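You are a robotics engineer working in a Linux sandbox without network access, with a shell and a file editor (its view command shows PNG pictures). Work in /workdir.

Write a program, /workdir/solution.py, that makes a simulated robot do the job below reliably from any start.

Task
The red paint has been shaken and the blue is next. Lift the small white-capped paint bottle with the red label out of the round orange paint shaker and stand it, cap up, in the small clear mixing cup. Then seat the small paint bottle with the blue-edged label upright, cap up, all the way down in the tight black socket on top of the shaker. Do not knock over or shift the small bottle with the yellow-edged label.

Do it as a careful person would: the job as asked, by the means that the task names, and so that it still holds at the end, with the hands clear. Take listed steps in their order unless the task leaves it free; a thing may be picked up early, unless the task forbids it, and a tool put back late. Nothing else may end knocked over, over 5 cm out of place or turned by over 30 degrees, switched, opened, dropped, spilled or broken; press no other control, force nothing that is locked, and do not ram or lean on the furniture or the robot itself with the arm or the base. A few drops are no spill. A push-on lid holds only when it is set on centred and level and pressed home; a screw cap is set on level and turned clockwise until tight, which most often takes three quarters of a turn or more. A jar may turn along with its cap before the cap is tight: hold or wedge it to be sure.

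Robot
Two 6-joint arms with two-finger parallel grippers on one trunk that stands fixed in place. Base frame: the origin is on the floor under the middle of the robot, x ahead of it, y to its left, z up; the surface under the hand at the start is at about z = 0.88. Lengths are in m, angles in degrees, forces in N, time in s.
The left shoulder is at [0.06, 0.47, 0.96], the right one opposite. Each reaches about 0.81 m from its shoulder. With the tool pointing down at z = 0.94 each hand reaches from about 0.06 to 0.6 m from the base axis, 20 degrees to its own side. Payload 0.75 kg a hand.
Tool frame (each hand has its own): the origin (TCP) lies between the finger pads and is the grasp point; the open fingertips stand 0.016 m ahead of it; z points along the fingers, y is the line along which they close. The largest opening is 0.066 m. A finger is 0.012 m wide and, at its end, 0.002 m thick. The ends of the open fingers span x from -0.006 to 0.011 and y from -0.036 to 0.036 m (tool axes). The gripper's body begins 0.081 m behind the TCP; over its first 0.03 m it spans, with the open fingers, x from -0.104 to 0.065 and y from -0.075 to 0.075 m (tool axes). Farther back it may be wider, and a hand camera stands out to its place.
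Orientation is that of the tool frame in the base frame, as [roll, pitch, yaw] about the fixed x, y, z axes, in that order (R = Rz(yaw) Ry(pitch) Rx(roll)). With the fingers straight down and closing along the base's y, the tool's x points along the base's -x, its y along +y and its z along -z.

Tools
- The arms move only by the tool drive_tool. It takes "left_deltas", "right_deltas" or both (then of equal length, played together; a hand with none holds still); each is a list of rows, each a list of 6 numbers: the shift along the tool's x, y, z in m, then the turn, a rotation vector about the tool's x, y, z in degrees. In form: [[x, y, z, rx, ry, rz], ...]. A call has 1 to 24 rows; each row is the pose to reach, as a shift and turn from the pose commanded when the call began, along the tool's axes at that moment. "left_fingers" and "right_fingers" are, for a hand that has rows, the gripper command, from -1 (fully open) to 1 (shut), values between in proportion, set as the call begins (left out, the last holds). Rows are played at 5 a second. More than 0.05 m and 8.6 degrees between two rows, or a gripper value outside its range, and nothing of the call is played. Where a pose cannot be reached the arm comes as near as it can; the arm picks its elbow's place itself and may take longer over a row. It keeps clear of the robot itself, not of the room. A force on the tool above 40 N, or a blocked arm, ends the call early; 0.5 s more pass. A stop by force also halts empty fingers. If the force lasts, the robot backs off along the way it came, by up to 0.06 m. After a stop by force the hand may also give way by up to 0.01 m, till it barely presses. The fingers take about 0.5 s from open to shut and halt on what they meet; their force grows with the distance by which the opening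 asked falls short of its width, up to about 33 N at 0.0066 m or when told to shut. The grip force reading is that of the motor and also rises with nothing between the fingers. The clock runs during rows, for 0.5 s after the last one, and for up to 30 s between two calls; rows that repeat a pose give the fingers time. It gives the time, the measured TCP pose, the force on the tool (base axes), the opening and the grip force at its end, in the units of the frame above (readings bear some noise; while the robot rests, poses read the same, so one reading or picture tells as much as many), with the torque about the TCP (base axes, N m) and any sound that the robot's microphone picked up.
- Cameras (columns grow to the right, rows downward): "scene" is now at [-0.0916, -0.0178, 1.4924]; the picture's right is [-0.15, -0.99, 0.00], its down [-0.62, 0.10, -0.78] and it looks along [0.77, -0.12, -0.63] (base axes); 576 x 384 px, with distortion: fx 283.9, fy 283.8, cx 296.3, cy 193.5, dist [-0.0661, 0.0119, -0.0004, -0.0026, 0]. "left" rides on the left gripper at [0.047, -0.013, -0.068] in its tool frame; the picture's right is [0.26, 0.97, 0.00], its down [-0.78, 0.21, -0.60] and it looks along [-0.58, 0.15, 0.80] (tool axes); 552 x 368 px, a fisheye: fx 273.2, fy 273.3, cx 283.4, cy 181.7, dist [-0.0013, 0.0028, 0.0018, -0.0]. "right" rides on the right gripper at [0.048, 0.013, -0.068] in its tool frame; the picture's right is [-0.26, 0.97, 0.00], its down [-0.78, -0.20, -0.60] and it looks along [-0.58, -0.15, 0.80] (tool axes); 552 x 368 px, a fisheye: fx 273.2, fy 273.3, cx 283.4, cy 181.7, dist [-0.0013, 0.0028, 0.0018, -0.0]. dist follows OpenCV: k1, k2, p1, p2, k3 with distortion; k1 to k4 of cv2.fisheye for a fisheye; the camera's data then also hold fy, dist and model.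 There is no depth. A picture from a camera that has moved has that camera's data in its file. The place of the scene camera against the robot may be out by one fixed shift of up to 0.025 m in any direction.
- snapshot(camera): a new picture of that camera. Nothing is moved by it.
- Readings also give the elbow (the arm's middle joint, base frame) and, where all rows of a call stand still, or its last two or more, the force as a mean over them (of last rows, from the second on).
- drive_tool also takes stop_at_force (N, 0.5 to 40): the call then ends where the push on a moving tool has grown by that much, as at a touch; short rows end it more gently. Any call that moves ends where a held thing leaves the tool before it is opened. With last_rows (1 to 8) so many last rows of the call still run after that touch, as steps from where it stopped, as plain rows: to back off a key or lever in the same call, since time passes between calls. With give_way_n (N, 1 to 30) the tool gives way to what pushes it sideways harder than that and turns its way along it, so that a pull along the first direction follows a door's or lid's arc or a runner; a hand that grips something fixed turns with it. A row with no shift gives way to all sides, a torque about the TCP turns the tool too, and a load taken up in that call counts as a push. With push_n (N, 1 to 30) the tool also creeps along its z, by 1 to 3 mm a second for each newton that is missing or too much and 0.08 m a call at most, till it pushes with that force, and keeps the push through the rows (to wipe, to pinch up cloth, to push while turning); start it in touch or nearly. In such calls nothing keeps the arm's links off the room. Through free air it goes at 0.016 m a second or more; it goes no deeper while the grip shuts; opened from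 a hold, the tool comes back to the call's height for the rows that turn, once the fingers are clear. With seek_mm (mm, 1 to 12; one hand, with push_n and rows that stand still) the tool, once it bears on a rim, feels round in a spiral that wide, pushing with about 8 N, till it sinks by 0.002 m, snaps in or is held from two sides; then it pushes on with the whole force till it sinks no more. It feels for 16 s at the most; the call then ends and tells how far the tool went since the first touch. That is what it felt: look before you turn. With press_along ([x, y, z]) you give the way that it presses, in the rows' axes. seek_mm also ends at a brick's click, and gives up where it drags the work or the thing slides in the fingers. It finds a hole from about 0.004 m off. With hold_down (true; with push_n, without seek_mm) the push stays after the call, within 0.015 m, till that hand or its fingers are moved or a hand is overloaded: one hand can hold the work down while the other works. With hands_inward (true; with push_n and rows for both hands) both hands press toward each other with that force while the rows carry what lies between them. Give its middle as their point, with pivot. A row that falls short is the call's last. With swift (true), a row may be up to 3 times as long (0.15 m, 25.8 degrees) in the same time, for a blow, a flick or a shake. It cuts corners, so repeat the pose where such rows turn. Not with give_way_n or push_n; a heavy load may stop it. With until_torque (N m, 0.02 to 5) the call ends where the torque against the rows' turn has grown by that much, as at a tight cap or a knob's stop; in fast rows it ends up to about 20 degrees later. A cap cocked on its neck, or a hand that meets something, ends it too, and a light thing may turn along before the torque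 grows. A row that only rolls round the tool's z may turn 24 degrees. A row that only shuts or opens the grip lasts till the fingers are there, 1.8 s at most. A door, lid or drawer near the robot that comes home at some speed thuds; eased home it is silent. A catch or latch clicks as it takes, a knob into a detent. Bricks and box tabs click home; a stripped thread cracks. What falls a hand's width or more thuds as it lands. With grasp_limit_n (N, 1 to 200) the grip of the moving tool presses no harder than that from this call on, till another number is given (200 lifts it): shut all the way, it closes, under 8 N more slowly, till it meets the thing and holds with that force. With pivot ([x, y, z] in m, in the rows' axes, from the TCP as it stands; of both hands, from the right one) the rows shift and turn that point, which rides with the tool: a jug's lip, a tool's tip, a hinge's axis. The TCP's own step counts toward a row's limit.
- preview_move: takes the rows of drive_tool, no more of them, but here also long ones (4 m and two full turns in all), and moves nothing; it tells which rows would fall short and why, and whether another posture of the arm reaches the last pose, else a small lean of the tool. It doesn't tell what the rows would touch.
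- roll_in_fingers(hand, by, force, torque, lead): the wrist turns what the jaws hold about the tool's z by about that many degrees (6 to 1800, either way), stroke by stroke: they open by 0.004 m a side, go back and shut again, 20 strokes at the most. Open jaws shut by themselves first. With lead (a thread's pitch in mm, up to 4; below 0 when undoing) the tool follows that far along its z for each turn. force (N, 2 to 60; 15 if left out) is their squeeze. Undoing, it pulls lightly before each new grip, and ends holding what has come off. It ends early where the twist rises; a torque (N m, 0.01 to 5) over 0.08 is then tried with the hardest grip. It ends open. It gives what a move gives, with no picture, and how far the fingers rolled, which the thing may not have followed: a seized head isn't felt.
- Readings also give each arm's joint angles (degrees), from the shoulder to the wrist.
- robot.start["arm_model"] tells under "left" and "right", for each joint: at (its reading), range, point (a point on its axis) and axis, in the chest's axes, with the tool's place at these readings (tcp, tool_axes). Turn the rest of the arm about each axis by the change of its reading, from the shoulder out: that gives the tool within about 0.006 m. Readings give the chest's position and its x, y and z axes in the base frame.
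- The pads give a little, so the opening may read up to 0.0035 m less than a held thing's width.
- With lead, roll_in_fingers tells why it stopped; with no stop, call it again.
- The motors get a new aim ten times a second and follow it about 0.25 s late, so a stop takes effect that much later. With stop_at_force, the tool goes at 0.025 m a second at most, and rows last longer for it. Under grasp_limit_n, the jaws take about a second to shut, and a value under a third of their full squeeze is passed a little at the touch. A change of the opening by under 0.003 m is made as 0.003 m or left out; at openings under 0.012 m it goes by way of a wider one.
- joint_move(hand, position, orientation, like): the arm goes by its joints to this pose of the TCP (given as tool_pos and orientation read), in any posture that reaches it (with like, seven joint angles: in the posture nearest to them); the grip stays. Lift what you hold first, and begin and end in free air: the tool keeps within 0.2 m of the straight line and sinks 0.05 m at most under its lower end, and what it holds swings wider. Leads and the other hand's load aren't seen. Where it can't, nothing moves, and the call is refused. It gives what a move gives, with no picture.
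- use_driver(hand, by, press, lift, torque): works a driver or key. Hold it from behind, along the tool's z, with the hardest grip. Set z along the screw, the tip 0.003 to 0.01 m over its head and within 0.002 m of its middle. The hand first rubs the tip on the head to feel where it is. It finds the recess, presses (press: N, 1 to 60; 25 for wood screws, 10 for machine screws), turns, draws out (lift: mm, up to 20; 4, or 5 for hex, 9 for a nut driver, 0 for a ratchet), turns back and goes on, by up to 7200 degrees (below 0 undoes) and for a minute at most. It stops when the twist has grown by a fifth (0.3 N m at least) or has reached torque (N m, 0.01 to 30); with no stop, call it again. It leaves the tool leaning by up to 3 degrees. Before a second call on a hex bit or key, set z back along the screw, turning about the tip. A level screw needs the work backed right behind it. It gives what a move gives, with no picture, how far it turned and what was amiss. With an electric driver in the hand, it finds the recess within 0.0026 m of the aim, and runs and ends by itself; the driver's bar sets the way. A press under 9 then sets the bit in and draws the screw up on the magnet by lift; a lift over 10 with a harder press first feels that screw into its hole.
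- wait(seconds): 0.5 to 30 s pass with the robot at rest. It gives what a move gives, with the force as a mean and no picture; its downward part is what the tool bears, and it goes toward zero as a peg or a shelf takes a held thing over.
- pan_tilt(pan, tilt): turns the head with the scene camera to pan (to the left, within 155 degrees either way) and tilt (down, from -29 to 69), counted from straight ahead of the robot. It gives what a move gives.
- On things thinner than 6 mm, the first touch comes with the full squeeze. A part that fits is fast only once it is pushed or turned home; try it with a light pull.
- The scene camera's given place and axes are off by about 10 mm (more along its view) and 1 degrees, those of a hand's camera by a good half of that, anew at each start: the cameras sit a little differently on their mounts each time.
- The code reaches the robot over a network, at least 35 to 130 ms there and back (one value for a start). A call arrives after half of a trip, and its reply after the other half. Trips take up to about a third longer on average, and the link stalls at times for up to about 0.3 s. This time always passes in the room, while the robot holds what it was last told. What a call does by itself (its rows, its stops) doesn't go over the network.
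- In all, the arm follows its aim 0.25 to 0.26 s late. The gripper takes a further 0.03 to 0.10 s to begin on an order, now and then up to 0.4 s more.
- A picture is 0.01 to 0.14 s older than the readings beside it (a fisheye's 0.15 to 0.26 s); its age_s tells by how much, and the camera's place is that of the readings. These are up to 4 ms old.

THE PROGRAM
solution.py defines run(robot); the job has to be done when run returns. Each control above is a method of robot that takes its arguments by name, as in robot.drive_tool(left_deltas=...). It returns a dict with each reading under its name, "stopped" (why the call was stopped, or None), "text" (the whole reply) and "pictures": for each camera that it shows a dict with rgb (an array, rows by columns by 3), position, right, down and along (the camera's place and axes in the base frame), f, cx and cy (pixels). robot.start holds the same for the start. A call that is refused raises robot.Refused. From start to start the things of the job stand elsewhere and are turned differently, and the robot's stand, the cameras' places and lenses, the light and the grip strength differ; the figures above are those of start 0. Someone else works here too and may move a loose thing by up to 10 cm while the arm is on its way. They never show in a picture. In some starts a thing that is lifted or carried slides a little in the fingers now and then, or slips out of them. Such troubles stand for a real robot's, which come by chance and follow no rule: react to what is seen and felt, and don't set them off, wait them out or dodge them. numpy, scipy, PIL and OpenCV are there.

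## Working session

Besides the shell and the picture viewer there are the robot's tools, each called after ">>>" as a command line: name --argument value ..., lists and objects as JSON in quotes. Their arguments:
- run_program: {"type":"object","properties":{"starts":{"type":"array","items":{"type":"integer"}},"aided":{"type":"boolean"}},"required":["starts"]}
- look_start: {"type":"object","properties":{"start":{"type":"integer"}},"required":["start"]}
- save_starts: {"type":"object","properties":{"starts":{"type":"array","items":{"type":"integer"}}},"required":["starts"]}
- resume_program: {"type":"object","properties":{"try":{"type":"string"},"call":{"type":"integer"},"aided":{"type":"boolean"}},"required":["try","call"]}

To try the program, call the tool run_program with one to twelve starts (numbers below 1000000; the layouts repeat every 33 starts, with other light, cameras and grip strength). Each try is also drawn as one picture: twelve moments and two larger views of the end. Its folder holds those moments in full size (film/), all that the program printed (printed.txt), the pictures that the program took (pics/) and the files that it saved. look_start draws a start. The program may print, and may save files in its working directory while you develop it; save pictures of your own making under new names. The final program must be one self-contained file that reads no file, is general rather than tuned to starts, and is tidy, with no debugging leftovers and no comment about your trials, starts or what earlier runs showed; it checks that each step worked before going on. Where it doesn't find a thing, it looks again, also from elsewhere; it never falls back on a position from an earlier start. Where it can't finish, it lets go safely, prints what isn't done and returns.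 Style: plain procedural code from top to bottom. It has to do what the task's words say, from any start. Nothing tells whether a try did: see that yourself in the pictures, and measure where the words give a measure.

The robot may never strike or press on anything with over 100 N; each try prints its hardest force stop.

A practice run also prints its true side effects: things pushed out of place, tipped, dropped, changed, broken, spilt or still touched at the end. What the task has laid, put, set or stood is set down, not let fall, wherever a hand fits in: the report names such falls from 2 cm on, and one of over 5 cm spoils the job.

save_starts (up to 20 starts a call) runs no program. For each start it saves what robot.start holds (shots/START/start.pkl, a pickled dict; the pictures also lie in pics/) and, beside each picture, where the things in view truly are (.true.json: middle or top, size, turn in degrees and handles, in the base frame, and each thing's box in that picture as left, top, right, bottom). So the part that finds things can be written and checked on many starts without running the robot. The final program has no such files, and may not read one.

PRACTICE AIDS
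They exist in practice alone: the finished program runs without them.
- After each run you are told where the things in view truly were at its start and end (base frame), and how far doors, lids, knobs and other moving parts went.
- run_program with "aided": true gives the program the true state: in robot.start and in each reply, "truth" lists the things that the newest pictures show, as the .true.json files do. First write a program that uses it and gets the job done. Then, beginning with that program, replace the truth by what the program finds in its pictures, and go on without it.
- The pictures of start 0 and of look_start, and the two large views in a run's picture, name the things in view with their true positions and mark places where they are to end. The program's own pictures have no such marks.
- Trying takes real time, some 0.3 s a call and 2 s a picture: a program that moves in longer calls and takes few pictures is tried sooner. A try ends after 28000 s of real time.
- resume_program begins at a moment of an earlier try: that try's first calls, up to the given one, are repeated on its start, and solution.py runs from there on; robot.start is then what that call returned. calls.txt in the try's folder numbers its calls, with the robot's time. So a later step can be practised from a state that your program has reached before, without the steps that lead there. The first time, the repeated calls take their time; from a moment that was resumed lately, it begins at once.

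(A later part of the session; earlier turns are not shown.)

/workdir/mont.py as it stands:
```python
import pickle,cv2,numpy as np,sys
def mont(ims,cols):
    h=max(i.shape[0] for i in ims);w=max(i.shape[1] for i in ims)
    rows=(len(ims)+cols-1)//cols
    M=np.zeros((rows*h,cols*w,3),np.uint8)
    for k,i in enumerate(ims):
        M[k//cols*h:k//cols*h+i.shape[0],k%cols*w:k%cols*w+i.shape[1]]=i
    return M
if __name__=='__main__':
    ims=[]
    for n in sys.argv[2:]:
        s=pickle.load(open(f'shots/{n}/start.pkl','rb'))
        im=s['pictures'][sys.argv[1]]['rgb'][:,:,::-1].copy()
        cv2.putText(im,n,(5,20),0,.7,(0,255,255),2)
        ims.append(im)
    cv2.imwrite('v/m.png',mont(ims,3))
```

```bash
cd /workdir && cat src/f_task.py
```

```text
# ---------------------------------------------------------------- finding things

WORK_AREA = np.array([0.45, 0.0, BENCH])
LYING = [np.array([np.cos(a), np.sin(a), 0.0]) for a in np.linspace(0, 2 * np.pi, 32, endpoint=False)]
LEANING = [UP] + [unit(UP + lean * aside) for lean in (0.14, 0.3) for aside in LYING[::4]]


def title(name):
    return name if name in ('cup', 'shaker') else name + ' bottle'


def is_vacant(w, shape, point):
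    """Whether no known thing is in the way of a shape with its middle at a point."""
    return all(flat_distance(point, foot + 0.035 * axis) > 0.8 * (shape.profile[0, 1] + other.profile[0, 1])
               for other, foot, axis in solids_but(w))


def is_on_bench(w, points):
    """Whether points lie on the open part of the bench round the shaker."""
    near = np.linalg.norm((points - place_of(w, 'shaker'))[..., :2], axis=-1) < 0.45
    return near & (points[..., 0] > w.bench.front - 0.02) & (on_map(w.bench.room, points) > -OVERHANG)


def survey(w):
    """Finds the shaker and the things round it with the head's camera, then with the right hand's."""
    for arm in w.arms.values():
        park(w, arm)
    w.things, w.bench = {}, None
    for pan, tilt in ((0, 42), (-20, 48), (20, 48), (0, 30)):
        view = scene_view(w, pan, tilt)
        shakers = [foot for score, foot, _ in search(view, SHAKER, WORK_AREA, 0.45, count=1) if score > 0.5]
        if shakers:
            break
    else:
        raise Trouble('the shaker is nowhere to be seen')
    put(w, 'shaker', SHAKER, shakers[0], 0.025)
    put(w, 'red', BOTTLE, np.r_[shakers[0][:2], SEAT], 0.003)
    for kind, shape, least, count in (('can', CAN, 0.42, 7), ('cup', CUP, 0.5, 1), ('bottle', BOTTLE, 0.6, 3)):
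        solids = solids_but(w)
        for score, foot, _ in search(view, shape, shakers[0], 0.32, solids=solids, count=count):
            seen = fit(view, shape, foot, UP, solids, (0.01, 0.02))
            note('survey', kind, round(score, 2), seen and round(seen.quality, 2), (foot - shakers[0]).round(3))  # DEBUG
            if score > least and seen and seen.quality > 0.64 and is_vacant(w, shape, foot):
                put(w, kind if count == 1 else '%s %d' % (kind, len(w.x)), shape, foot, 0.008)
    get_bearings(w, w.arms['right'])
    view.p = view.p + place_of(w, 'shaker') - shakers[0]
    map_bench(w, view)


def get_bearings(w, arm):
    """Clears the other arm away, and calibrates this one on the things if that is still to do."""
    for other in w.arms.values():
        if other is not arm:
            park(w, other)
    middle = np.mean([place_of(w, name) for name in w.things if not name.startswith('can')], axis=0)
    for distance, swing, pitch in ((0.22, 0.0, 77), (0.2, -0.4, 56), (0.2, 0.35, 63), (0.28, 0, 70)):
        if arm.looks < 2:
            look_at(w, arm, middle + 0.03 * UP, distance, swing, pitch, 'shaker')
    if not arm.looks:
        raise Trouble('the %s camera does not show the shaker' % arm.hand)


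def look_at(w, arm, point, distance, swing=0.0, pitch=63, wanted=None):
    """Takes an empty hand's camera to a view of a point; None if there is no room for that."""
    pose = viewpoint(w, arm, point, distance, swing, pitch)
    if pose is None:
        return None
    travel(w, arm, *pose)
    return look(w, arm, wanted)


def inspect(w, arm, name, swing=0.0, distance=0.14):
    """Looks at a thing from close by; gives the names of the things found."""
    view = look_at(w, arm, place_of(w, name) + 0.035 * w.things[name].axis, distance, swing, wanted=name)
    return view.found if view else set()


def confirm(w, arm, name):
    """Looks for a thing at its last place and among the unnamed bottles; drops what isn't there."""
    for key in [name] + [key for key in w.things if key.startswith('bottle') and name not in ('cup', 'shaker')]:
        found = set()
        for swing, distance in ((0.0, 0.14), (-0.55, 0.11), (0.55, 0.11)):
            found |= inspect(w, arm, key, swing, distance) if key in w.things else set()
            if name in found:
                return True
        if key not in found and key != 'shaker':
            w.things.pop(key, None)
    return False


def candidates(w, view, shape, centre, radius, lying):
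    """Poses (foot, axis) on the bench at which a picture may show a cup or bottle that isn't known."""
    solids = solids_but(w, 'cup')
    found = search(view, shape, np.r_[centre[:2], BENCH], radius, solids=solids, count=12)
    if lying:
        found += search(view, shape, np.r_[centre[:2], BED], radius, LYING, solids, count=12)
    return [(foot, axis) for score, foot, axis in sorted(found, key=lambda candidate: -candidate[0])
            if score > 0.4 and is_on_bench(w, foot + 0.035 * axis) and is_vacant(w, shape, foot + 0.035 * axis)][:6]


def discover(w, view, shape, centre, radius):
    """Enters the cup or the bottles that a hand's picture shows round a point: standing, lying or leaning."""
    found = candidates(w, view, shape, centre, radius, shape is BOTTLE)
    for site in (IN_CUP, IN_SOCKET):
        if shape is BOTTLE and site.name in view.found:
            found += [pose for _, *pose in search(view, shape, site_foot(w, site), 0.01, LEANING, solids_but(w), 1)]
    for foot, axis in found:
        key = 'cup' if shape is CUP else 'bottle %d' % len(w.x)
        note('discover', key, foot.round(3), axis.round(2))  # DEBUG
        if key not in w.things:
            put(w, key, shape, foot, 0.003, None if foot[2] == BENCH else axis)
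            if not locate(w, view, key):
                del w.things[key]


def changes(w, view):
    """Places where a picture from the head shows something that the bench's map doesn't, the plainest first."""
    first, places = w.bench.view, grid(BED)
    pixels = project(first, places)
    new = np.linalg.norm(sample(view.opponent, pixels) - sample(first.opponent, pixels), axis=2) > 13
    new &= (sample(view.colours['pale'], pixels) > 0.3) & is_on_bench(w, places)
    new[new] = ~covered(places[new], first.p, solids_but(w))
    weight, found = cv2.GaussianBlur(new.astype(np.float32), (0, 0), 1.5), []
    while weight.max() > 0.2 and len(found) < 4:
        found.append(places[np.unravel_index(weight.argmax(), weight.shape)])
        note('change', found[-1].round(3), weight.max().round(2))  # DEBUG
        weight[np.linalg.norm(places - found[-1], axis=2) < 0.06] = 0
    return found


def places_to_search(w, arm, name, shape):
    """Points and distances from which to look for a lost thing: where it fell, where the head sees one, all round."""
    shaker = place_of(w, 'shaker')
    if name in w.dropped:
        yield np.r_[w.dropped.pop(name)[:2], BED], 0.2
    park(w, arm)
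    view = scene_view(w, *w.bench.view.aim)
    yield from [(place, 0.16) for place in changes(w, view)]
    yield from [(place_of(w, site) + 0.05 * UP, 0.16) for site in ('cup', 'shaker') if site in w.things]
    yield from [(foot + 0.035 * UP, 0.16) for foot, _ in candidates(w, view, shape, shaker, 0.35, False)[:3]]
    for shift in ((-0.1, 0.1, 0), (-0.1, -0.1, 0), (0.07, 0.07, 0), (0.07, -0.08, 0), (-0.1, 0.25, 0)):
        yield shaker + shift, 0.24


def find(w, arm, name):
    """Makes sure where a thing is: at its last place, or wherever the head or the hand sees it."""
    get_bearings(w, arm)
    if confirm(w, arm, name):
        return
    if name == 'shaker':
        return survey(w)
    shape = CUP if name == 'cup' else BOTTLE
    for point, distance in places_to_search(w, arm, name, shape):
        view = look_at(w, arm, point, distance, pitch=77)
        if view:
            discover(w, view, shape, point, 0.7 * distance)
            if confirm(w, arm, name):
                return
    raise Trouble('the %s is nowhere to be seen' % title(name))


# ---------------------------------------------------------------- handling a bottle

def check_grip(w, arm, view):
    """Measures how the held bottle sits in the fingers, as it may have slid or swung."""
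    p, R = tool_pose(w, arm)
    held = arm.held
    solids = [solid for solid in solids_but(w) if solid[0] is SHAKER and held_foot(w, arm)[2] < SEAT + 0.007]

    def refine(foot, axis):
        return fit(view, BOTTLE, foot, axis, solids, (0.004, 0.06), (6, 4, 3, 2, 2))

    fits = [refine(p + R @ held.foot, R @ held.axis)]
    if fits[0] is None or fits[0].quality < 0.8:
        slides = np.stack(np.meshgrid(np.arange(-18, 18, 0.6), np.arange(-10, 10, 0.6)), -1).reshape(-1, 2) / 1000
        guesses = []
        for swing in np.arange(-0.48, 0.5, 0.06):
            axis = R @ turn([0, swing, 0]) @ held.axis
            foot, shifts = p + R @ [0.002, 0, 0.009] - 0.07 * axis, slides @ [axis, np.cross(axis, R[:, 1])]
            scores = match_scores(view, BOTTLE, foot, axis, shifts, solids)
            guesses.append((scores.max(), foot + shifts[scores.argmax()], axis))
        fits += [refine(foot, axis) for _, foot, axis in sorted(guesses, key=lambda guess: -guess[0])[:4]]
    merits = [seen.quality + 0.05 * (i == 0) if seen else 0 for i, seen in enumerate(fits)]
    if max(merits) < 0.6:
        say('grip not seen', merits)  # DEBUG
        return False
    best = fits[np.argmax(merits)]
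    say('held', ((best.foot - p) @ R * 1e3).round(1), 'd', (((best.foot - p) @ R - held.foot) * 1e3).round(1), np.degrees(np.arcsin([-(best.axis @ R)[2], (best.axis @ R)[1]])).round(1), 'q', np.round(merits, 2), 'world', best.foot.round(4), np.degrees(best.axis[:2]).round(1), debug_tilt(best.foot))  # DEBUG
    held.foot, held.axis = (best.foot - p) @ R, best.axis @ R
    return True


def held_foot(w, arm):
    return held_solids(w, arm)[0][1]


def look_holding(w, arm, wanted=None):
    """Looks at the things and at the bottle in the fingers, unless that is only being shifted."""
    for _ in range(2):
        view = look(w, arm, wanted)
        if arm.gap < 0.008:
            raise Trouble('the bottle slipped out of the fingers')
        if not arm.held.stands or check_grip(w, arm, view):
            return view
    raise Trouble('the %s does not show in the fingers' % title(arm.held.name))


def pick(w, arm, name, grip, heading):
    """Takes a bottle, looking at it on the way, and lifts it a little."""
    planned, lying = place_of(w, name), is_lying(w.things[name].axis)
    flip = np.pi * (grip.axis[0] > 0)
    swing = heading - np.arctan2(w.things[name].axis[1], w.things[name].axis[0]) - flip
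    w.misses.append((arm.hand, grip.foot))

    def goal(short=0.0):
        axis = w.things[name].axis
        p, R = hand_pose(grip, place_of(w, name), np.arctan2(axis[1], axis[0]) + flip + swing if lying else heading, axis)
        return p - short * R[:, 2], R

    travel(w, arm, *goal(0.07))
    for short in (0.07, 0.035, 0.0):
        if short < 0.07:
            go_straight(w, arm, *goal(short), 0.012)
        found = look(w, arm, name).found
        if flat_distance(place_of(w, name), planned) > 0.015 or name not in found and short and not lying:
            raise Trouble('the %s is not where it was' % title(name))
        if short == 0.07:
            set_fingers(w, arm, grip.gap)
    for _ in range(3):
        miss = settle(w, arm, *goal(), within=0.0012, tries=4)
        if np.linalg.norm(miss) < 0.0025:
            break
        go_straight(w, arm, *goal(0.015), 0.012)
    p, R = tool_pose(w, arm)
    set_fingers(w, arm, grip.width + 0.007)
    set_fingers(w, arm, 0.0)
    say('pick', name, 'miss', (miss * 1e3).round(1), 'gap', arm.gap, 'shifted', ((tool_pose(w, arm)[0] - p) * 1e3).round(1), debug_tilt(place_of(w, name) + .037 * (w.things[name].axis - UP)), (place_of(w, name) + .037 * w.things[name].axis).round(3))  # DEBUG
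    if not -0.0036 < arm.gap - grip.width < 0.004:
        raise Trouble('the fingers missed the %s' % title(name))
    arm.held = SimpleNamespace(name=name, **vars(grip))
    if not lying:
        arm.held.foot, arm.held.axis = (place_of(w, name) - p) @ R, w.things[name].axis @ R
    del w.things[name]
    w.set_down.discard(name)
    w.misses.clear()


def lift(w, arm, height):
    p, R = tool_pose(w, arm)
    go_straight(w, arm, p + height * UP, R, 0.008, touching=True)


def lookouts(w, arm, view, site, heading):
    """Free poses from which the cup or the shaker shows beside the held bottle, the best first."""
    shape, foot = w.things[site.name].shape, site_foot(w, site)
    ahead, aside = np.array([[np.cos(heading), np.sin(heading), 0], [-np.sin(heading), np.cos(heading), 0]])
    trial, rated = SimpleNamespace(**vars(view)), []
    for rise in (hover_height(arm.held, site), 0.055, 0.03):
        for back in (0.03, 0.06, 0.09, 0.12):
            for side in (0.045, 0.0, -0.045):
                p, R = hand_pose(arm.held, foot + rise * UP - back * ahead + side * aside, heading)
                room = clearance(w, arm, p, R)
                if strain(arm, p, R) < 6 and room > 0.012:
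                    trial.p, trial.R = p + R @ arm.mount[0], R @ arm.mount[1]
                    bottle = BOTTLE, p + R @ arm.held.foot, UP
                    share = share_in_sight(trial, shape, place_of(w, site.name), UP, solids_but(w, site.name) + [bottle])
                    rated.append((min(share, 0.85) + 30 * min(room, MARGIN) - 2 * back - overhang(w, bottle[1]), p, R))
    return [(p, R) for _, p, R in sorted(rated, key=lambda entry: -entry[0])]


def heading_at(w, arm, site):
    """The best heading to leave the held bottle at a site: (cost, heading)."""
    return best_heading(w, arm, arm.held, site_foot(w, site), site.axis, hover_height(arm.held, site), (site.name,))


def reach_for(w, arm, site):
    heading = heading_at(w, arm, site)[1]
    if heading is None:
        raise Trouble('the %s arm does not reach the %s with this grip' % (arm.hand, site.name))
    return heading


def sight(w, arm, site):
    """Makes sure that the cup or the shaker is still there, if need be from a place near to it."""
    view, name = look_holding(w, arm), site.name
    if name == 'bench' or name == 'shaker' and name in view.found:
        return
    for attempt in range(4):
        planned, poses = place_of(w, name), lookouts(w, arm, view, site, reach_for(w, arm, site))
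        if poses:
            travel(w, arm, *poses[min(3 * attempt, len(poses) - 1)])
            view = look_holding(w, arm, name)
            if name in view.found:
                if flat_distance(place_of(w, name), planned) < 0.015:
                    return
                continue
        head = scene_view(w)
        solids = solids_but(w, name) + held_solids(w, arm)
        for score, foot, _ in search(head, w.things[name].shape, planned, 0.15, solids=solids, count=1):
            say('head', name, round(score, 2), ((foot - planned) * 1e3).round())  # DEBUG
            if score > 0.65 and flat_distance(foot, planned) > 0.02:
                put(w, name, w.things[name].shape, foot, 0.015)
    raise Trouble('the %s does not show beside the bottle' % name)


def lower(w, arm, site):
    """Brings the held bottle over a site and lowers it stage by stage, correcting its aim at each."""
    heading, planned, hover = reach_for(w, arm, site), site_foot(w, site), hover_height(arm.held, site)

    def pose(height):
        return hand_pose(arm.held, site_foot(w, site) + height * UP, heading, site.axis)

    travel(w, arm, *pose(hover))
    for height in (hover,) + site.stages:
        if height < hover:
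            go_straight(w, arm, *pose(height), 0.008)
        view = look_holding(w, arm)
        if flat_distance(site_foot(w, site), planned) > 0.008:
            raise Trouble('the %s has been moved' % site.name)
        miss = settle(w, arm, *pose(height), arm.held.foot, 0.0008 if site is IN_SOCKET else 0.002)
        say('stage', site.name, height, 'miss', (miss * 1e3).round(1), site.name in view.found)  # DEBUG
    if site.name in w.things and site.name not in view.found:
        shape, foot = w.things[site.name].shape, place_of(w, site.name)
        if share_in_sight(view, shape, foot, UP, blockers(w, arm, site.name)) > 0.25:
            raise Trouble('the %s does not show under the bottle' % site.name)
    go_straight(w, arm, *pose(0.005), 0.005)
    for depth in np.arange(-0.001, site.give + 0.0145, 0.002):
        go(w, arm, [pose(-depth)], touching=True, coming_from=pose(0.005 - depth))
        height = held_foot(w, arm)[2] - site.floor
        say('down', round(depth, 3), ((held_foot(w, arm) - site_foot(w, site)) * 1e3).round(1), w.robot.calls[-1][2][arm.hand + '_contact_force'])  # DEBUG
        if height < 0.002 and height + depth > 0.003 and depth > site.give:
            break
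    look_holding(w, arm)
    if held_foot(w, arm)[2] > site.floor + 0.005 and not is_lying(site.axis):
        raise Trouble('the %s does not go right down' % title(arm.held.name))


def let_go(w, arm, site):
    """Opens the fingers round the bottle that was set down, and backs away."""
    held, (_, foot, axis) = arm.held, held_solids(w, arm)[0]
    put(w, held.name, BOTTLE, np.r_[foot[:2], site.floor], 0.003, None if site.floor == BENCH else axis)
    arm.held = None
    w.set_down.add(held.name)
    relax(w, arm)
    set_fingers(w, arm, held.width + 0.007)
    back_off(w, arm)


def back_off(w, arm):
    """Draws an empty hand back along its fingers and opens it."""
    set_fingers(w, arm, 0.036)
    p, R = tool_pose(w, arm)
    if clearance(w, arm, p, R, OPEN) < MARGIN:
        move(w, arm, p - 0.06 * R[:, 2], R, 0.012)
    set_fingers(w, arm, OPEN)


def put_aside(w, arm):
    """Leaves the held bottle on a free spot of the bench near by, on the robot's side of the shaker."""
    _, foot, axis = held_solids(w, arm)[0]
    for spot in free_spots(w, [min(foot[0], place_of(w, 'shaker')[0] - 0.1), foot[1]], None):
        site = on_bench(spot, UP if arm.held.stands else unit(axis * [1, 1, 0]))
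        if heading_at(w, arm, site)[0] < 6:
            lower(w, arm, site)
            return let_go(w, arm, site)
    raise Trouble('no free spot for the %s' % title(arm.held.name))


# ---------------------------------------------------------------- the job

JOBS = (('red', IN_CUP), ('blue', IN_SOCKET))


def choose_way(w, name, site):
    """How a bottle gets to its site, or else a step nearer: (arm, grip, heading, where to).

    It may first have to be stood on a spot from which an arm gets there, and before that be laid
    down so that an arm can stand it up.
    """
    foot, axis, arms = place_of(w, name), w.things[name].axis, w.arms.values()
    picks = possible_picks(w, name, foot, axis, arms)
    cost, *way = best_transfer(w, name, picks, site)
    ways = [(cost + 4 * is_lying(axis), *way, site)]
    if ways[0][0] > 4:
        for spot in free_spots(w, foot if is_lying(axis) else (foot + site_foot(w, site)) / 2, name)[:24]:
            cost, *way = best_transfer(w, name, picks, on_bench(spot))
            if cost < min(way[0] for way in ways) - 3.5:
                onward = best_transfer(w, name, possible_picks(w, name, spot, UP, arms), site)[0]
                ways.append((cost + 0.5 * onward + 2.5 + 6 * flat_distance(spot, foot), *way, on_bench(spot)))
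    if is_lying(axis) and min(way[0] for way in ways) > 16:
        for spot in free_spots(w, foot, name)[:12]:
            for bed in [on_bench(spot, direction) for direction in LYING[::4]]:
                cost, *way = best_transfer(w, name, picks[:8], bed)
                if cost < min(way[0] for way in ways) - 8:
                    onward = possible_picks(w, name, site_foot(w, bed), bed.axis, arms, True) + [(np.inf,)]
                    ways.append((cost + onward[0][0] + 4, *way, bed))
    cost, arm, grip, heading, goal = min(ways, key=lambda way: way[0])
    if cost == np.inf:
        raise Trouble('no arm can take the %s to the %s' % (title(name), site.name))
    say('plan', name, arm.hand, 'cost %.1f of' % cost, len(picks), len(ways), 'pitch %.0f' % np.degrees(np.arctan2(-grip.axis[2], -grip.axis[0])), 'hang %.3f' % -(grip.foot @ grip.axis), 'swing %.0f' % np.degrees(heading - heading_to(arm, foot)), 'from', foot.round(3), axis.round(2), 'to', goal.name, site_foot(w, goal).round(2), goal.axis.round(1))  # DEBUG
    return arm, grip, heading, goal


def transfer(w, name, site):
    """Takes a bottle to its site, or a step of the way there; goes on with one that is already held."""
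    arm = next((arm for arm in w.arms.values() if arm.held), None)
    if arm is None:
        find(w, w.arms['right'], site.name)
        find(w, w.arms['right'], name)
        debug_move(w, 'cup' if name == 'red' else name)  # DEBUG
        arm, grip, heading, goal = choose_way(w, name, site)
        get_bearings(w, arm)
        pick(w, arm, name, grip, heading)
        arm.held.goal = goal
        lift(w, arm, LIFT)
    goal = arm.held.goal
    sight(w, arm, goal)
    lower(w, arm, goal)
    let_go(w, arm, goal)


def is_placed(w, name, site):
    """Looks from two sides whether a bottle that was set down stands upright, right down in its site."""
    if name not in w.set_down or name not in w.things or w.things[name].z < site.floor - 0.02:
        return False
    if site.name not in w.things or flat_distance(place_of(w, name), site_foot(w, site)) > 0.025:
        return False
    arm = min(w.arms.values(), key=lambda arm: flat_distance(tool_pose(w, arm)[0], place_of(w, name)))
    feet, axes = [], []
    for swing in (0.4, -0.4, 0.0):
        if len(feet) < 2 and {name, site.name} <= inspect(w, arm, name, swing, 0.11):
            feet.append(place_of(w, name) - site_foot(w, site))
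            axes.append(w.things[name].axis)
            say('verify', name, (feet[-1] * 1e3).round(1), np.degrees(axes[-1][:2]).round(1), debug_tilt(place_of(w, name)))  # DEBUG
    if not feet:
        return False
    off, tilt = np.mean(feet, axis=0), np.degrees(angle_between(np.mean(axes, axis=0), UP))
    if site is IN_CUP:
        return np.hypot(off[0], off[1]) < 0.013 and tilt < 7
    return np.hypot(off[0], off[1]) < 0.005 and off[2] < 0.003 and tilt < 3.5


def recover(w, give_up):
    """Brings the hands back to a safe state after a step went wrong; a held bottle stays held at first."""
    for arm in w.arms.values():
        relax(w, arm)
        if arm.held and arm.gap < 0.008:
            w.dropped[arm.held.name], arm.held = held_foot(w, arm), None
            w.robot.wait(seconds=2)
        if arm.held:
            if clearance(w, arm, *tool_pose(w, arm)) < 0.02:
                in_cup = 'cup' in w.things and flat_distance(held_foot(w, arm), place_of(w, 'cup')) < 0.04
                lift(w, arm, max(0.03, in_cup * (CUP_FLOOR + 0.07 - held_foot(w, arm)[2])))
            if give_up:
                put_aside(w, arm)
        elif arm.gap < OPEN - 0.004:
            back_off(w, arm)


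def run(robot):
    w = make_world(robot)
    for arm in w.arms.values():
        command_present_pose(w, arm, robot.start)
    left_to_do, attempts, failed = list(JOBS), 0, 0
    while left_to_do and attempts < 24 and failed < 5:
        try:
            if failed:
                recover(w, give_up=failed > 1)
            if w.bench is None:
                survey(w)
            if is_placed(w, *left_to_do[0]):
                left_to_do.pop(0)
            else:
                attempts += 1
                transfer(w, *left_to_do[0])
            failed = 0
        except Trouble as trouble:
            say('TROUBLE', trouble)  # DEBUG
            print('Setback:', trouble)
            failed += 1
    try:
        recover(w, give_up=True)
        for arm in w.arms.values():
            park(w, arm)
    except Trouble as trouble:
        print('Setback:', trouble)
    for name, site in left_to_do:
        print('Not done: the %s is not in the %s.' % (title(name), site.name))
```

```bash
cd /workdir && cat src/z_debug.py; cat s.sh n.sh ed.py; cat sw.py; ls
```

```text
import pickle, time
LOG = []
def note(*a):
    LOG.append(' '.join(str(x) for x in a))
def say(*a):
    note('##', *a)
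NV = [0]
TRUTH = [None]
def truth(w, *names):
    return [(t['name'][6:], t['centre'], t.get('tilt', t.get('now'))) for t in (TRUTH[0] or []) if t['name'] in names]
def debug_view(w, view, found):
    NV[0] += 1
    im = cv2.resize(view.lens['rgb'][:, :, ::-1], None, fx=2, fy=2, interpolation=cv2.INTER_CUBIC)
    for shape, foot, axis in solids_but(w) + (held_solids(w, view.arm) if hasattr(view, 'arm') else []):
        uv = project(view, outline(view, shape, foot, axis, 3)[0])
        for u in uv[in_sight(view, uv)]:
            cv2.circle(im, tuple((((u + .5) * 2 - .5) * 16).astype(int).tolist()), 12, (0, 255, 0), -1, cv2.LINE_AA, 4)
    cv2.putText(im, '%d %s' % (NV[0], ','.join(found)), (10, 720), 0, .9, (0, 255, 255), 2)
    cv2.imwrite('dbg_%03d.jpg' % NV[0], im)
    note('VIEW', NV[0], found, 'off', np.degrees(w.x[view.arm.offsets]).round(1) if hasattr(view, 'arm') else '')
SAVED = []
def debug_save(w, view):
    import copy
    SAVED.append(dict(pic=view.lens, hand=view.arm.hand, truth=TRUTH[0], w=copy.deepcopy(dict(x=w.x, P=w.P, arms={h: {k: v for k, v in vars(a).items() if k != 'held'} | dict(held=a.held and {k: v for k, v in vars(a.held).items() if k != 'goal'}) for h, a in w.arms.items()},
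        things={n: dict(vars(t), shape=[k for k in ('BOTTLE', 'SHAKER', 'CUP', 'CAN') if globals()[k] is t.shape][0]) for n, t in w.things.items()}))))
class Spy:
    def __init__(self, robot):
        self.r = robot; self.start = robot.start; self.Refused = robot.Refused; self.calls = []
    def __getattr__(self, n):
        def f(**kw):
            r = getattr(self.r, n)(**kw)
            self.calls.append((n, kw, r))
            if 'truth' in r: TRUTH[0] = r['truth']
            extra = [l for l in r['text'].split('\n') if not l.startswith(('time', 'left', 'right', 'chest', 'head', 'taken'))]
            if extra or r['stopped']: say('CALL', len(self.calls), n, r.get('time'), r['stopped'], [e[:200] for e in extra])
            return r
        return f
_run = run
def run(robot):
    spy = Spy(robot)
    np.set_printoptions(suppress=True, linewidth=200)
    try:
        _run(spy)
    finally:
        open('notes.txt', 'w').write('\n'.join(LOG))
        pickle.dump(SAVED, open('views.pkl', 'wb'))
        pickle.dump((robot.start, spy.calls), open('calls.pkl', 'wb'))
def debug_tilt(foot):
    b = [t for t in (TRUTH[0] or []) if t['name'] == 'paint bottle']
    if not b: return ''
    t = min(b, key=lambda t: np.linalg.norm(np.array(t['centre']) - foot - [0, 0, .037]))
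    return 'TRUE %s tilt %s' % (t['centre'], t['tilt'])

def debug_map(w, rgb):
    im = rgb[:, :, ::-1].copy()
    im[w.bench.room <= -.029] = im[w.bench.room <= -.029] * .5 + np.array([0, 0, 127])
    im[(w.bench.room > 0) & (w.bench.bare == 0)] //= 2
    cv2.imwrite('map.png', cv2.resize(im.transpose(1, 0, 2)[::-1, ::-1][:100], None, fx=3, fy=3, interpolation=cv2.INTER_NEAREST))
    say('front', round(place_of(w, 'shaker')[0] - w.bench.front, 3), {n: (place_of(w, n) - place_of(w, 'shaker'))[:2].round(3).tolist() for n in w.things})



MODE = 'tip'
RNG = [None]; DROPPED = set()
def debug_poses(w, arm, poses, touching):
    """practice only: upsets each bottle once"""
    if RNG[0] is None: RNG[0] = np.random.default_rng(int(w.robot.start['pictures']['scene']['rgb'].sum()) + 1)
    rng = RNG[0]
    if MODE == 'drop' and arm.held and arm.held.name not in DROPPED and len(poses) > 6 and not touching:
        DROPPED.add(arm.held.name)
        k = int(len(poses) * rng.uniform(0.25, 0.8))
        follow(w, arm, poses[:k])
        say('DROP', arm.held.name, held_foot(w, arm).round(3))
        set_fingers(w, arm, 0.03); set_fingers(w, arm, 0.0)
        return [tool_pose(w, arm)]
    if MODE == 'tip' and arm.held and arm.held.name not in DROPPED and len(poses) > 6 and not touching:
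        DROPPED.add(arm.held.name)
        s = place_of(w, 'shaker')
        for _ in range(3000):
            foot = s + [rng.uniform(-.16, -.02), rng.uniform(-.04, .14), 0.01]; a = rng.uniform(0, 6.28); d = np.array([np.cos(a), np.sin(a), 0])
            if not all(flat_distance(foot + t * d, f) > sh.profile[:, 1].max() + .018 for sh, f, _ in solids_but(w) for t in (0, .03, .06, .085)): continue
            if (foot + .09 * d)[0] < w.bench.front + .03: continue
            pose = hand_pose(arm.held, foot, heading_to(arm, foot), unit(UP + .5 * d))
            if strain(arm, *pose) < 3 and clearance(w, arm, *pose, 0.03) > 0.01: break
        else: return poses
        travel(w, arm, pose[0] + .03 * UP, pose[1]); move(w, arm, *pose)
        say('TIP', arm.held.name, held_foot(w, arm).round(3), d.round(2))
        set_fingers(w, arm, 0.03); move(w, arm, pose[0] - .05 * pose[1][:, 2], pose[1]); set_fingers(w, arm, 0.0)
        return [tool_pose(w, arm)]
    return poses

def debug_move(w, name):
    if MODE == 'move' and name in w.things and name in ('cup', 'blue') and name not in DROPPED:
        DROPPED.add(name); rng = RNG[0]
        for _ in range(3000):
            a = rng.uniform(0, 6.28); d = rng.uniform(.03, .1) * np.array([np.cos(a), np.sin(a), 0]); p = place_of(w, name) + d
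            if p[0] > w.bench.front + .04 and all(flat_distance(p, f) > sh.profile[:, 1].max() + .05 for sh, f, _ in solids_but(w, name)): break
        w.x[w.things[name].index] += d[:2]
        say('FAKE', name, d.round(3))
#!/bin/bash
# s.sh RUN : short story of a run
python3 - "$@" <<'P'
import sys,re,numpy as np
for run in sys.argv[1:]:
    print('=====',run); view=0
    for l in open(f'runs/{run}/notes.txt').read().replace('np.float64','').split('\n'):
        if l.startswith('VIEW'): view=int(l.split()[1])
        if not l.startswith('## '): continue
        l=re.sub(r'\s+',' ',l[3:]).replace('[ ','[').replace(' ]',']')
        if l.startswith(('down','front','stage')) or 'cost inf' in l or l.startswith('CALL') and " None ['stops so far" in l: continue
        if l.startswith('held'):
            d=np.array(re.search(r' d \[(.*?)\]',l).group(1).split(),float)
            if np.linalg.norm(d)<3.5: continue
            l=re.sub(r'q \[.*?\] ','',l)
        if l.startswith('verify'):
            v=[np.array(x.split(),float) for x in re.findall(r'\[(.*?)\]',l)[:2]]
            if np.abs(v[0]).max()<3.5 and np.abs(v[1]).max()<2 and l.endswith((' 0',' 1')): l='ok '+l.split()[1]
        print(view,l[:190])
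P
#!/bin/bash
# n.sh RUN : the marked notes of a run
grep '^##' runs/$1/notes.txt | grep -v '^## CALL.*None \[.stops so far' | sed 's/^## //; s/np.float64//g' | cut -c1-${2:-200}
def sub(f,a,b,n=1):
    s=open('src/'+f).read(); assert s.count(a)>=1,(f,a); assert n==0 or s.count(a)==n,(f,a,s.count(a)); open('src/'+f,'w').write(s.replace(a,b))
def cut(f,a,b,new):
    s=open('src/'+f).read(); i=s.index(a); j=s.index(b,i) if b else len(s); open('src/'+f,'w').write(s[:i]+new+s[j:])
# synthetic worlds for testing the planner offline
import sys,glob,json,pickle,time,numpy as np
exec(open('solution.py').read())
np.set_printoptions(suppress=True,linewidth=200)
def truth_of(n):
    T={}
    for f in glob.glob(f'shots/{n}/**/*.true.json',recursive=True):
        j=json.load(open(f)); j=j if isinstance(j,list) else j.get('things',j)
        for t in j: T[t['name']]=t
    return T
def world(n):
    st=pickle.load(open(f'shots/{n}/start.pkl','rb')); T=truth_of(n)
    arms={h:make_arm(st,h,9*i) for i,h in enumerate(('right','left'))}
    w=SimpleNamespace(robot=None,arms=arms,things={},x=np.zeros(18),P=np.eye(18)*1e-6,bench=None,set_down=set(),dropped={},misses=[])
    c=lambda k: np.array(T[k].get('centre',T[k].get('top')),float)
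    s=c('vortex cup') if 'vortex cup' in T else c('paint shaker'); s[2]=BENCH
    cup=c('funnel cup') if 'funnel cup' in T else c('mixing cup'); cup[2]=BENCH
    put(w,'shaker',SHAKER,s,.001); put(w,'red',BOTTLE,np.r_[s[:2],SEAT],.001); put(w,'cup',CUP,cup,.001)
    for k,sh,o in (('blue',BOTTLE,(-.115,0)),('yellow',BOTTLE,(-.115,-.06)),('can 1',CAN,(-.03,.155)),('can 2',CAN,(-.03,.24))): put(w,k,sh,s+np.r_[o,0],.001)
    g=grid(BENCH)-s
    big=((g[...,0]>-.045)&(g[...,1]<-.225)&(g[...,1]>-.52))|((g[...,0]>-.06)&(g[...,1]>.305))|(g[...,0]>.3)
    front=s[0]-.18
    bare=(grid(BENCH)[...,0]>front)&~big&~((abs(g[...,0]+.09)<.025)&(abs(g[...,1]+.15)<.03))
    w.bench=SimpleNamespace(front=front,bare=bare.astype(np.float32),room=.01*cv2.distanceTransform(1-big.astype(np.uint8),cv2.DIST_L2,5)-OVERHANG)
    for a in arms.values(): a.mount=(np.array([.047,0,-.068]),np.eye(3))
    return w
if __name__=='__main__':
    for n in sorted(int(d.split('/')[1]) for d in glob.glob('shots/*')):
        if n>=33: continue
        w=world(n); t=time.time(); out=[]
        print(n,place_of(w,'shaker')[:2],(place_of(w,'cup')-place_of(w,'shaker'))[:2].round(2),end=' ')
        for name,site in JOBS:
            for k in range(3):
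                try: arm,grip,heading,goal=choose_way(w,name,site)
                except Trouble as e: print('TROUBLE',e); break
                l=LOG[-1].split(); print('|',name[0],arm.hand[0].upper(),l[5],'p'+l[10],'s'+l[14],'' if goal is site else site_foot(w,goal)[:2].round(2),end=' ')
                put(w,name,BOTTLE,site_foot(w,goal),.001)
                if goal is site: break
        print('%.0fs'%(time.time()-t))
FV.pkl
V.pkl
V2.pkl
ba.py
base.py
cal1.py
cal2.py
cal2b.py
cal3.py
cal4.py
cal5.py
calls.py
dv.py
ed.py
el.py
fit.py
geo.py
hb.py
jl.py
kin.py
lib.py
lv.py
mc.py
mk.sh
mont.py
n.sh
old
pics
pl.py
runs
s.sh
shots
solution.py
src
start0
summ.py
sw.py
sw2.py
t1.py
t2.py
t3.py
t4.py
tr.py
v
z.py
```

```bash
cd /workdir && ls runs | tail -20; for r in 014_1 014_16 014_17 014_25; do echo == $r; ./n.sh $r 160 | grep -A22 'stage shaker 0.014' | head -24; done
```

```text
010_start16
010_start2
010_start30
010_start4
010_start9
011_start30
012_start13
012_start16
012_start24
013_start0
014_start1
014_start16
014_start17
014_start25
015_start19
015_start20
015_start21
016_start19
016_start20
016_start26
== 014_1
== 014_16
== 014_17
== 014_25grep: runs/014_1/notes.txt: No such file or directory
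grep: runs/014_16/notes.txt: No such file or directory
grep: runs/014_17/notes.txt: No such file or directory
grep: runs/014_25/notes.txt: No such file or directory
```

```bash
cd /workdir && ls runs/014_1; cat runs/014_1/printed.txt | tail -30; cat calls.py tr.py lv.py dv.py
```

```text
import sys,pickle,numpy as np
st,calls=pickle.load(open(f'runs/{sys.argv[1]}/calls.pkl','rb'))
a,b=int(sys.argv[2]),int(sys.argv[3]); h=sys.argv[4] if len(sys.argv)>4 else 'right'
for i,(n,kw,r) in enumerate(calls,1):
    if a<=i<=b:
        rows=kw.get(h+'_deltas')
        o={k:v for k,v in kw.items() if 'deltas' not in k}
        tr=[(t['centre'],t.get('tilt')) for t in r.get('truth',[]) if t['name'] in('paint bottle','mixing cup')] if n=='snapshot' else ''
        print(i,n,len(rows) if rows else '',o,r.get('time'),r.get(h+'_tool_pos'),r.get(h+'_finger_gap'),r.get(h+'_finger_force'),r.get(h+'_contact_force'),r['stopped'] or '',tr)
import sys,pickle,numpy as np
# when did things move (aided runs)
for run in sys.argv[1:]:
    st,calls=pickle.load(open(f'runs/{run}/calls.pkl','rb')); print('==',run)
    last={}
    for i,(n,kw,r) in enumerate([('start',{},st)]+calls):
        for t in r.get('truth',[]):
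            if t['name'].startswith(('paint bottle','styrene','paint shaker cup','paint shaker drive')) or 'centre' not in t: continue
            c=np.array(t['centre'])
            if t['name'] in last and np.linalg.norm(c-last[t['name']][1])>0.0015: print(' ',t['name'],'calls',last[t['name']][0],'->',i,last[t['name']][1],c)
            last[t['name']]=i,c
import pickle,sys,copy,numpy as np,cv2
exec(open('solution.py').read())
np.set_printoptions(suppress=True,linewidth=200)
def load(run):
    return pickle.load(open(f'runs/{run}/views.pkl','rb'))
def restore(rec):
    s=copy.deepcopy(rec['w'])
    w=SimpleNamespace(x=s["x"],P=s["P"],arms={},things={},bench=None,set_down=set(),dropped={},misses=[])
    for h,a in s['arms'].items():
        a['held']=a['held'] and SimpleNamespace(**a['held']); w.arms[h]=SimpleNamespace(**a)
    for n,t in s['things'].items():
        t['shape']=globals()[t['shape']]; w.things[n]=SimpleNamespace(**t)
    arm=w.arms[rec['hand']]
    view=make_view(rec['pic']); view.arm=arm; view.found=set(); view.p,view.R=camera_pose(arm,w.x); mask_fingers(w,arm,view)
    return w,view
import sys,cv2
from mont import mont
run=sys.argv[1]; box=[int(x) for x in sys.argv[2].split(',')]; cols=int(sys.argv[3]); ims=[]
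for n in sys.argv[4:]:
    im=cv2.imread(f'runs/{run}/dbg_{int(n):03d}.jpg')[box[1]:box[3],box[0]:box[2]]
    if len(box)>4: im=cv2.resize(im,None,fx=box[4]/100,fy=box[4]/100,interpolation=cv2.INTER_AREA)
    im=im.copy(); cv2.putText(im,n,(4,18),0,.6,(0,255,255),2); ims.append(im)
cv2.imwrite('v/m.png',mont(ims,cols))ls: cannot access 'runs/014_1': No such file or directory
cat: runs/014_1/printed.txt: No such file or directory
```

```bash
cd /workdir && for r in 014_start1 014_start16 014_start17 014_start25; do echo == $r; ./n.sh $r 160 | grep -A18 'stage shaker 0.014' | head -18; done; ls runs/014_start1 | grep -v dbg; tail -20 runs/014_start1/printed.txt
```

```text
== 014_start1
stage shaker 0.014 miss [-0.9 -1.5 -1.3] True
down -0.001 [ 0.2  0.5 -0.8] [3.6, 3.1, 7.6]
down 0.001 [ 0.6  0.7 -2. ] [2.6, 3.3, 8.7]
down 0.003 [ 0.7 -0.3 -4.6] [-12.6, -8.9, -1.6]
down 0.005 [ 0.6  0.1 -4.7] [-7.8, -6.5, 2.9]
down 0.007 [ 1.3  0.4 -4.5] [1.1, -0.9, 7.7]
down 0.009 [ 2.4  1.4 -4.6] [8.0, 5.7, 15.6]
held [37.1 -0.8 59.9] d [ 0.3 -0.3  0.4] [53.2  0.7] q [0.68 0.49 0.59 0.64 0.43] world [ 0.5354 -0.0993  0.9462] [1.  0.7] TRUE [0.531, -0.099, 0.984] tilt 1
verify blue [ 0.7  1.  -1. ] [0.5 0.6] TRUE [0.53, -0.099, 0.988] tilt 0
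verify blue [-1.2 -0.2 -1.1] [1.8 0.7] TRUE [0.53, -0.099, 0.988] tilt 0
== 014_start16
stage shaker 0.014 miss [ 0.1 -0.3  0.8] True
down -0.001 [0.4 0.5 2.6] [10.9, 10.3, 7.5]
down 0.001 [0.1 0.3 1.2] [-0.4, -0.6, -0.9]
down 0.003 [0.1 0.2 1. ] [6.9, 8.1, 6.7]
down 0.005 [ 1.2  0.7 -3. ] [3.7, 3.8, 7.4]
down 0.007 [ 1.7  1.4 -2.9] [0.3, 2.2, 4.0]
held [37.3 -0.6 59.8] d [ 2.1 -0.1 -1.3] [55.2  0.4] q [0.94] world [ 0.4787 -0.0496  0.9491] [1.4 1.2] TRUE [0.481, -0.048, 0.985] tilt 1
verify blue [-3.3 -1.3  1.6] [1.1 0.4] TRUE [0.48, -0.05, 0.988] tilt 0
== 014_start17
stage shaker 0.014 miss [-0.   0.5 -1.1] True
down -0.001 [0.6 0.4 0.7] [4.1, 2.2, 7.8]
down 0.001 [ 0.5  0.4 -0. ] [3.2, 2.1, 7.3]
down 0.003 [ 1.   0.9 -0.9] [2.9, 2.8, 7.7]
down 0.005 [ 2.3  1.5 -1.3] [3.3, 0.3, 7.9]
held [38.3  0.2 57.6] d [ 2.4  0.7 -1.6] [52.4 -0.5] q [0.96] world [ 0.4871 -0.0519  0.9497] [2.2 1.2] TRUE [0.481, -0.049, 0.986] tilt 2
verify blue [-0.  -0.1  0.2] [-0.6 -0. ] TRUE [0.48, -0.05, 0.988] tilt 0
verify blue [-0.2 -0.2  0.3] [0.1 0.1] TRUE [0.48, -0.05, 0.988] tilt 0
== 014_start25
stage shaker 0.014 miss [0.4 0.1 1.2] True
down -0.001 [0.9 0.1 0.4] [-1.5, -0.7, 5.6]
down 0.001 [ 1.   0.6 -2.5] [3.0, 4.1, 6.2]
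down 0.003 [ 1.3  0.7 -3.5] [4.9, 5.7, 8.4]
down 0.005 [ 1.8  1.2 -4.1] [5.9, 5.5, 7.8]
down 0.007 [ 2.4  1.9 -4.3] [9.4, 9.3, 9.3]
down 0.009 [ 2.6  2.6 -4.4] [9.9, 10.5, 10.8]
held [50.7 -0.6 57.5] d [ 3.8 -0.1  0.9] [44.8  0.1] q [0.57 0.6  0.68 0.57 0.45] world [ 0.5389 -0.0481  0.945 ] [1.  0.5] TRUE [0.531, -0.048, 0.985] tilt 1
verify blue [-0.7 -0.5 -1.2] [1.7 0.3] TRUE [0.53, -0.05, 0.988] tilt 0
verify blue [-3.  -2.1 -0. ] [1.9 1.4] TRUE [0.53, -0.05, 0.988] tilt 0
calls.pkl
calls.txt
film
film.png
map.png
notes.txt
pics
printed.txt
solution.py
views.pkl
```

```bash
cd /workdir && export OMP_NUM_THREADS=1 OPENBLAS_NUM_THREADS=1 && ./s.sh 014_start1 014_start25 | grep -n 'verify\|ok\|=====' ; grep -c VIEW runs/014_start1/notes.txt runs/014_start25/notes.txt; ls runs/014_start1/dbg* | tail -3; ls runs/014_start25/dbg* | tail -3; ls runs/014_start1/pics | tail -5; grep VIEW runs/014_start1/notes.txt | tail -4;  grep VIEW runs/014_start25/notes.txt | tail -4
```

```text
1:===== 014_start1
6:25 ok red
7:26 verify red [0.5 1.4 1.1] [-1. 2.2] TRUE [0.394, 0.156, 0.921] tilt 0
10:36 ok blue
11:37 ok blue
12:===== 014_start25
17:25 ok red
18:26 ok red
22:36 ok blue
23:37 ok blue
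runs/014_start1/notes.txt:37
runs/014_start25/notes.txt:37
runs/014_start1/dbg_035.jpg
runs/014_start1/dbg_036.jpg
runs/014_start1/dbg_037.jpg
runs/014_start25/dbg_035.jpg
runs/014_start25/dbg_036.jpg
runs/014_start25/dbg_037.jpg
199_right.png
208_right.json
208_right.png
211_right.json
211_right.png
VIEW 34 ['can 22', 'can 24', 'can 26', 'cup', 'shaker'] off [-0.6  0.2 -0.2  1.1  0.  -0.3]
VIEW 35 ['can 22', 'can 24', 'can 26'] off [-0.6  0.3 -0.2  1.1  0.  -0.3]
VIEW 36 ['blue', 'can 22', 'cup', 'red', 'shaker'] off [-0.6  0.2 -0.3  1.2  0.  -0.3]
VIEW 37 ['blue', 'can 22', 'can 24', 'shaker'] off [-0.5  0.3 -0.2  1.  -0.  -0.4]
VIEW 34 ['can 22', 'can 24', 'shaker'] off [ 1.5  0.   0.6 -3.7 -3.2  0.4]
VIEW 35 ['can 22', 'can 24', 'shaker'] off [ 1.4  0.1  0.5 -3.5 -3.2  0.5]
VIEW 36 ['blue', 'can 22', 'shaker'] off [ 1.5  0.1  0.5 -3.4 -3.2  0.3]
VIEW 37 ['blue', 'can 22', 'can 24', 'cup', 'red', 'shaker'] off [ 1.5  0.1  0.4 -3.3 -3.   0.1]
```

```bash
cd /workdir && python3 dv.py 014_start1 0,0,1104,736,50 2 34 35 36 37
```

```text
(no output)
```

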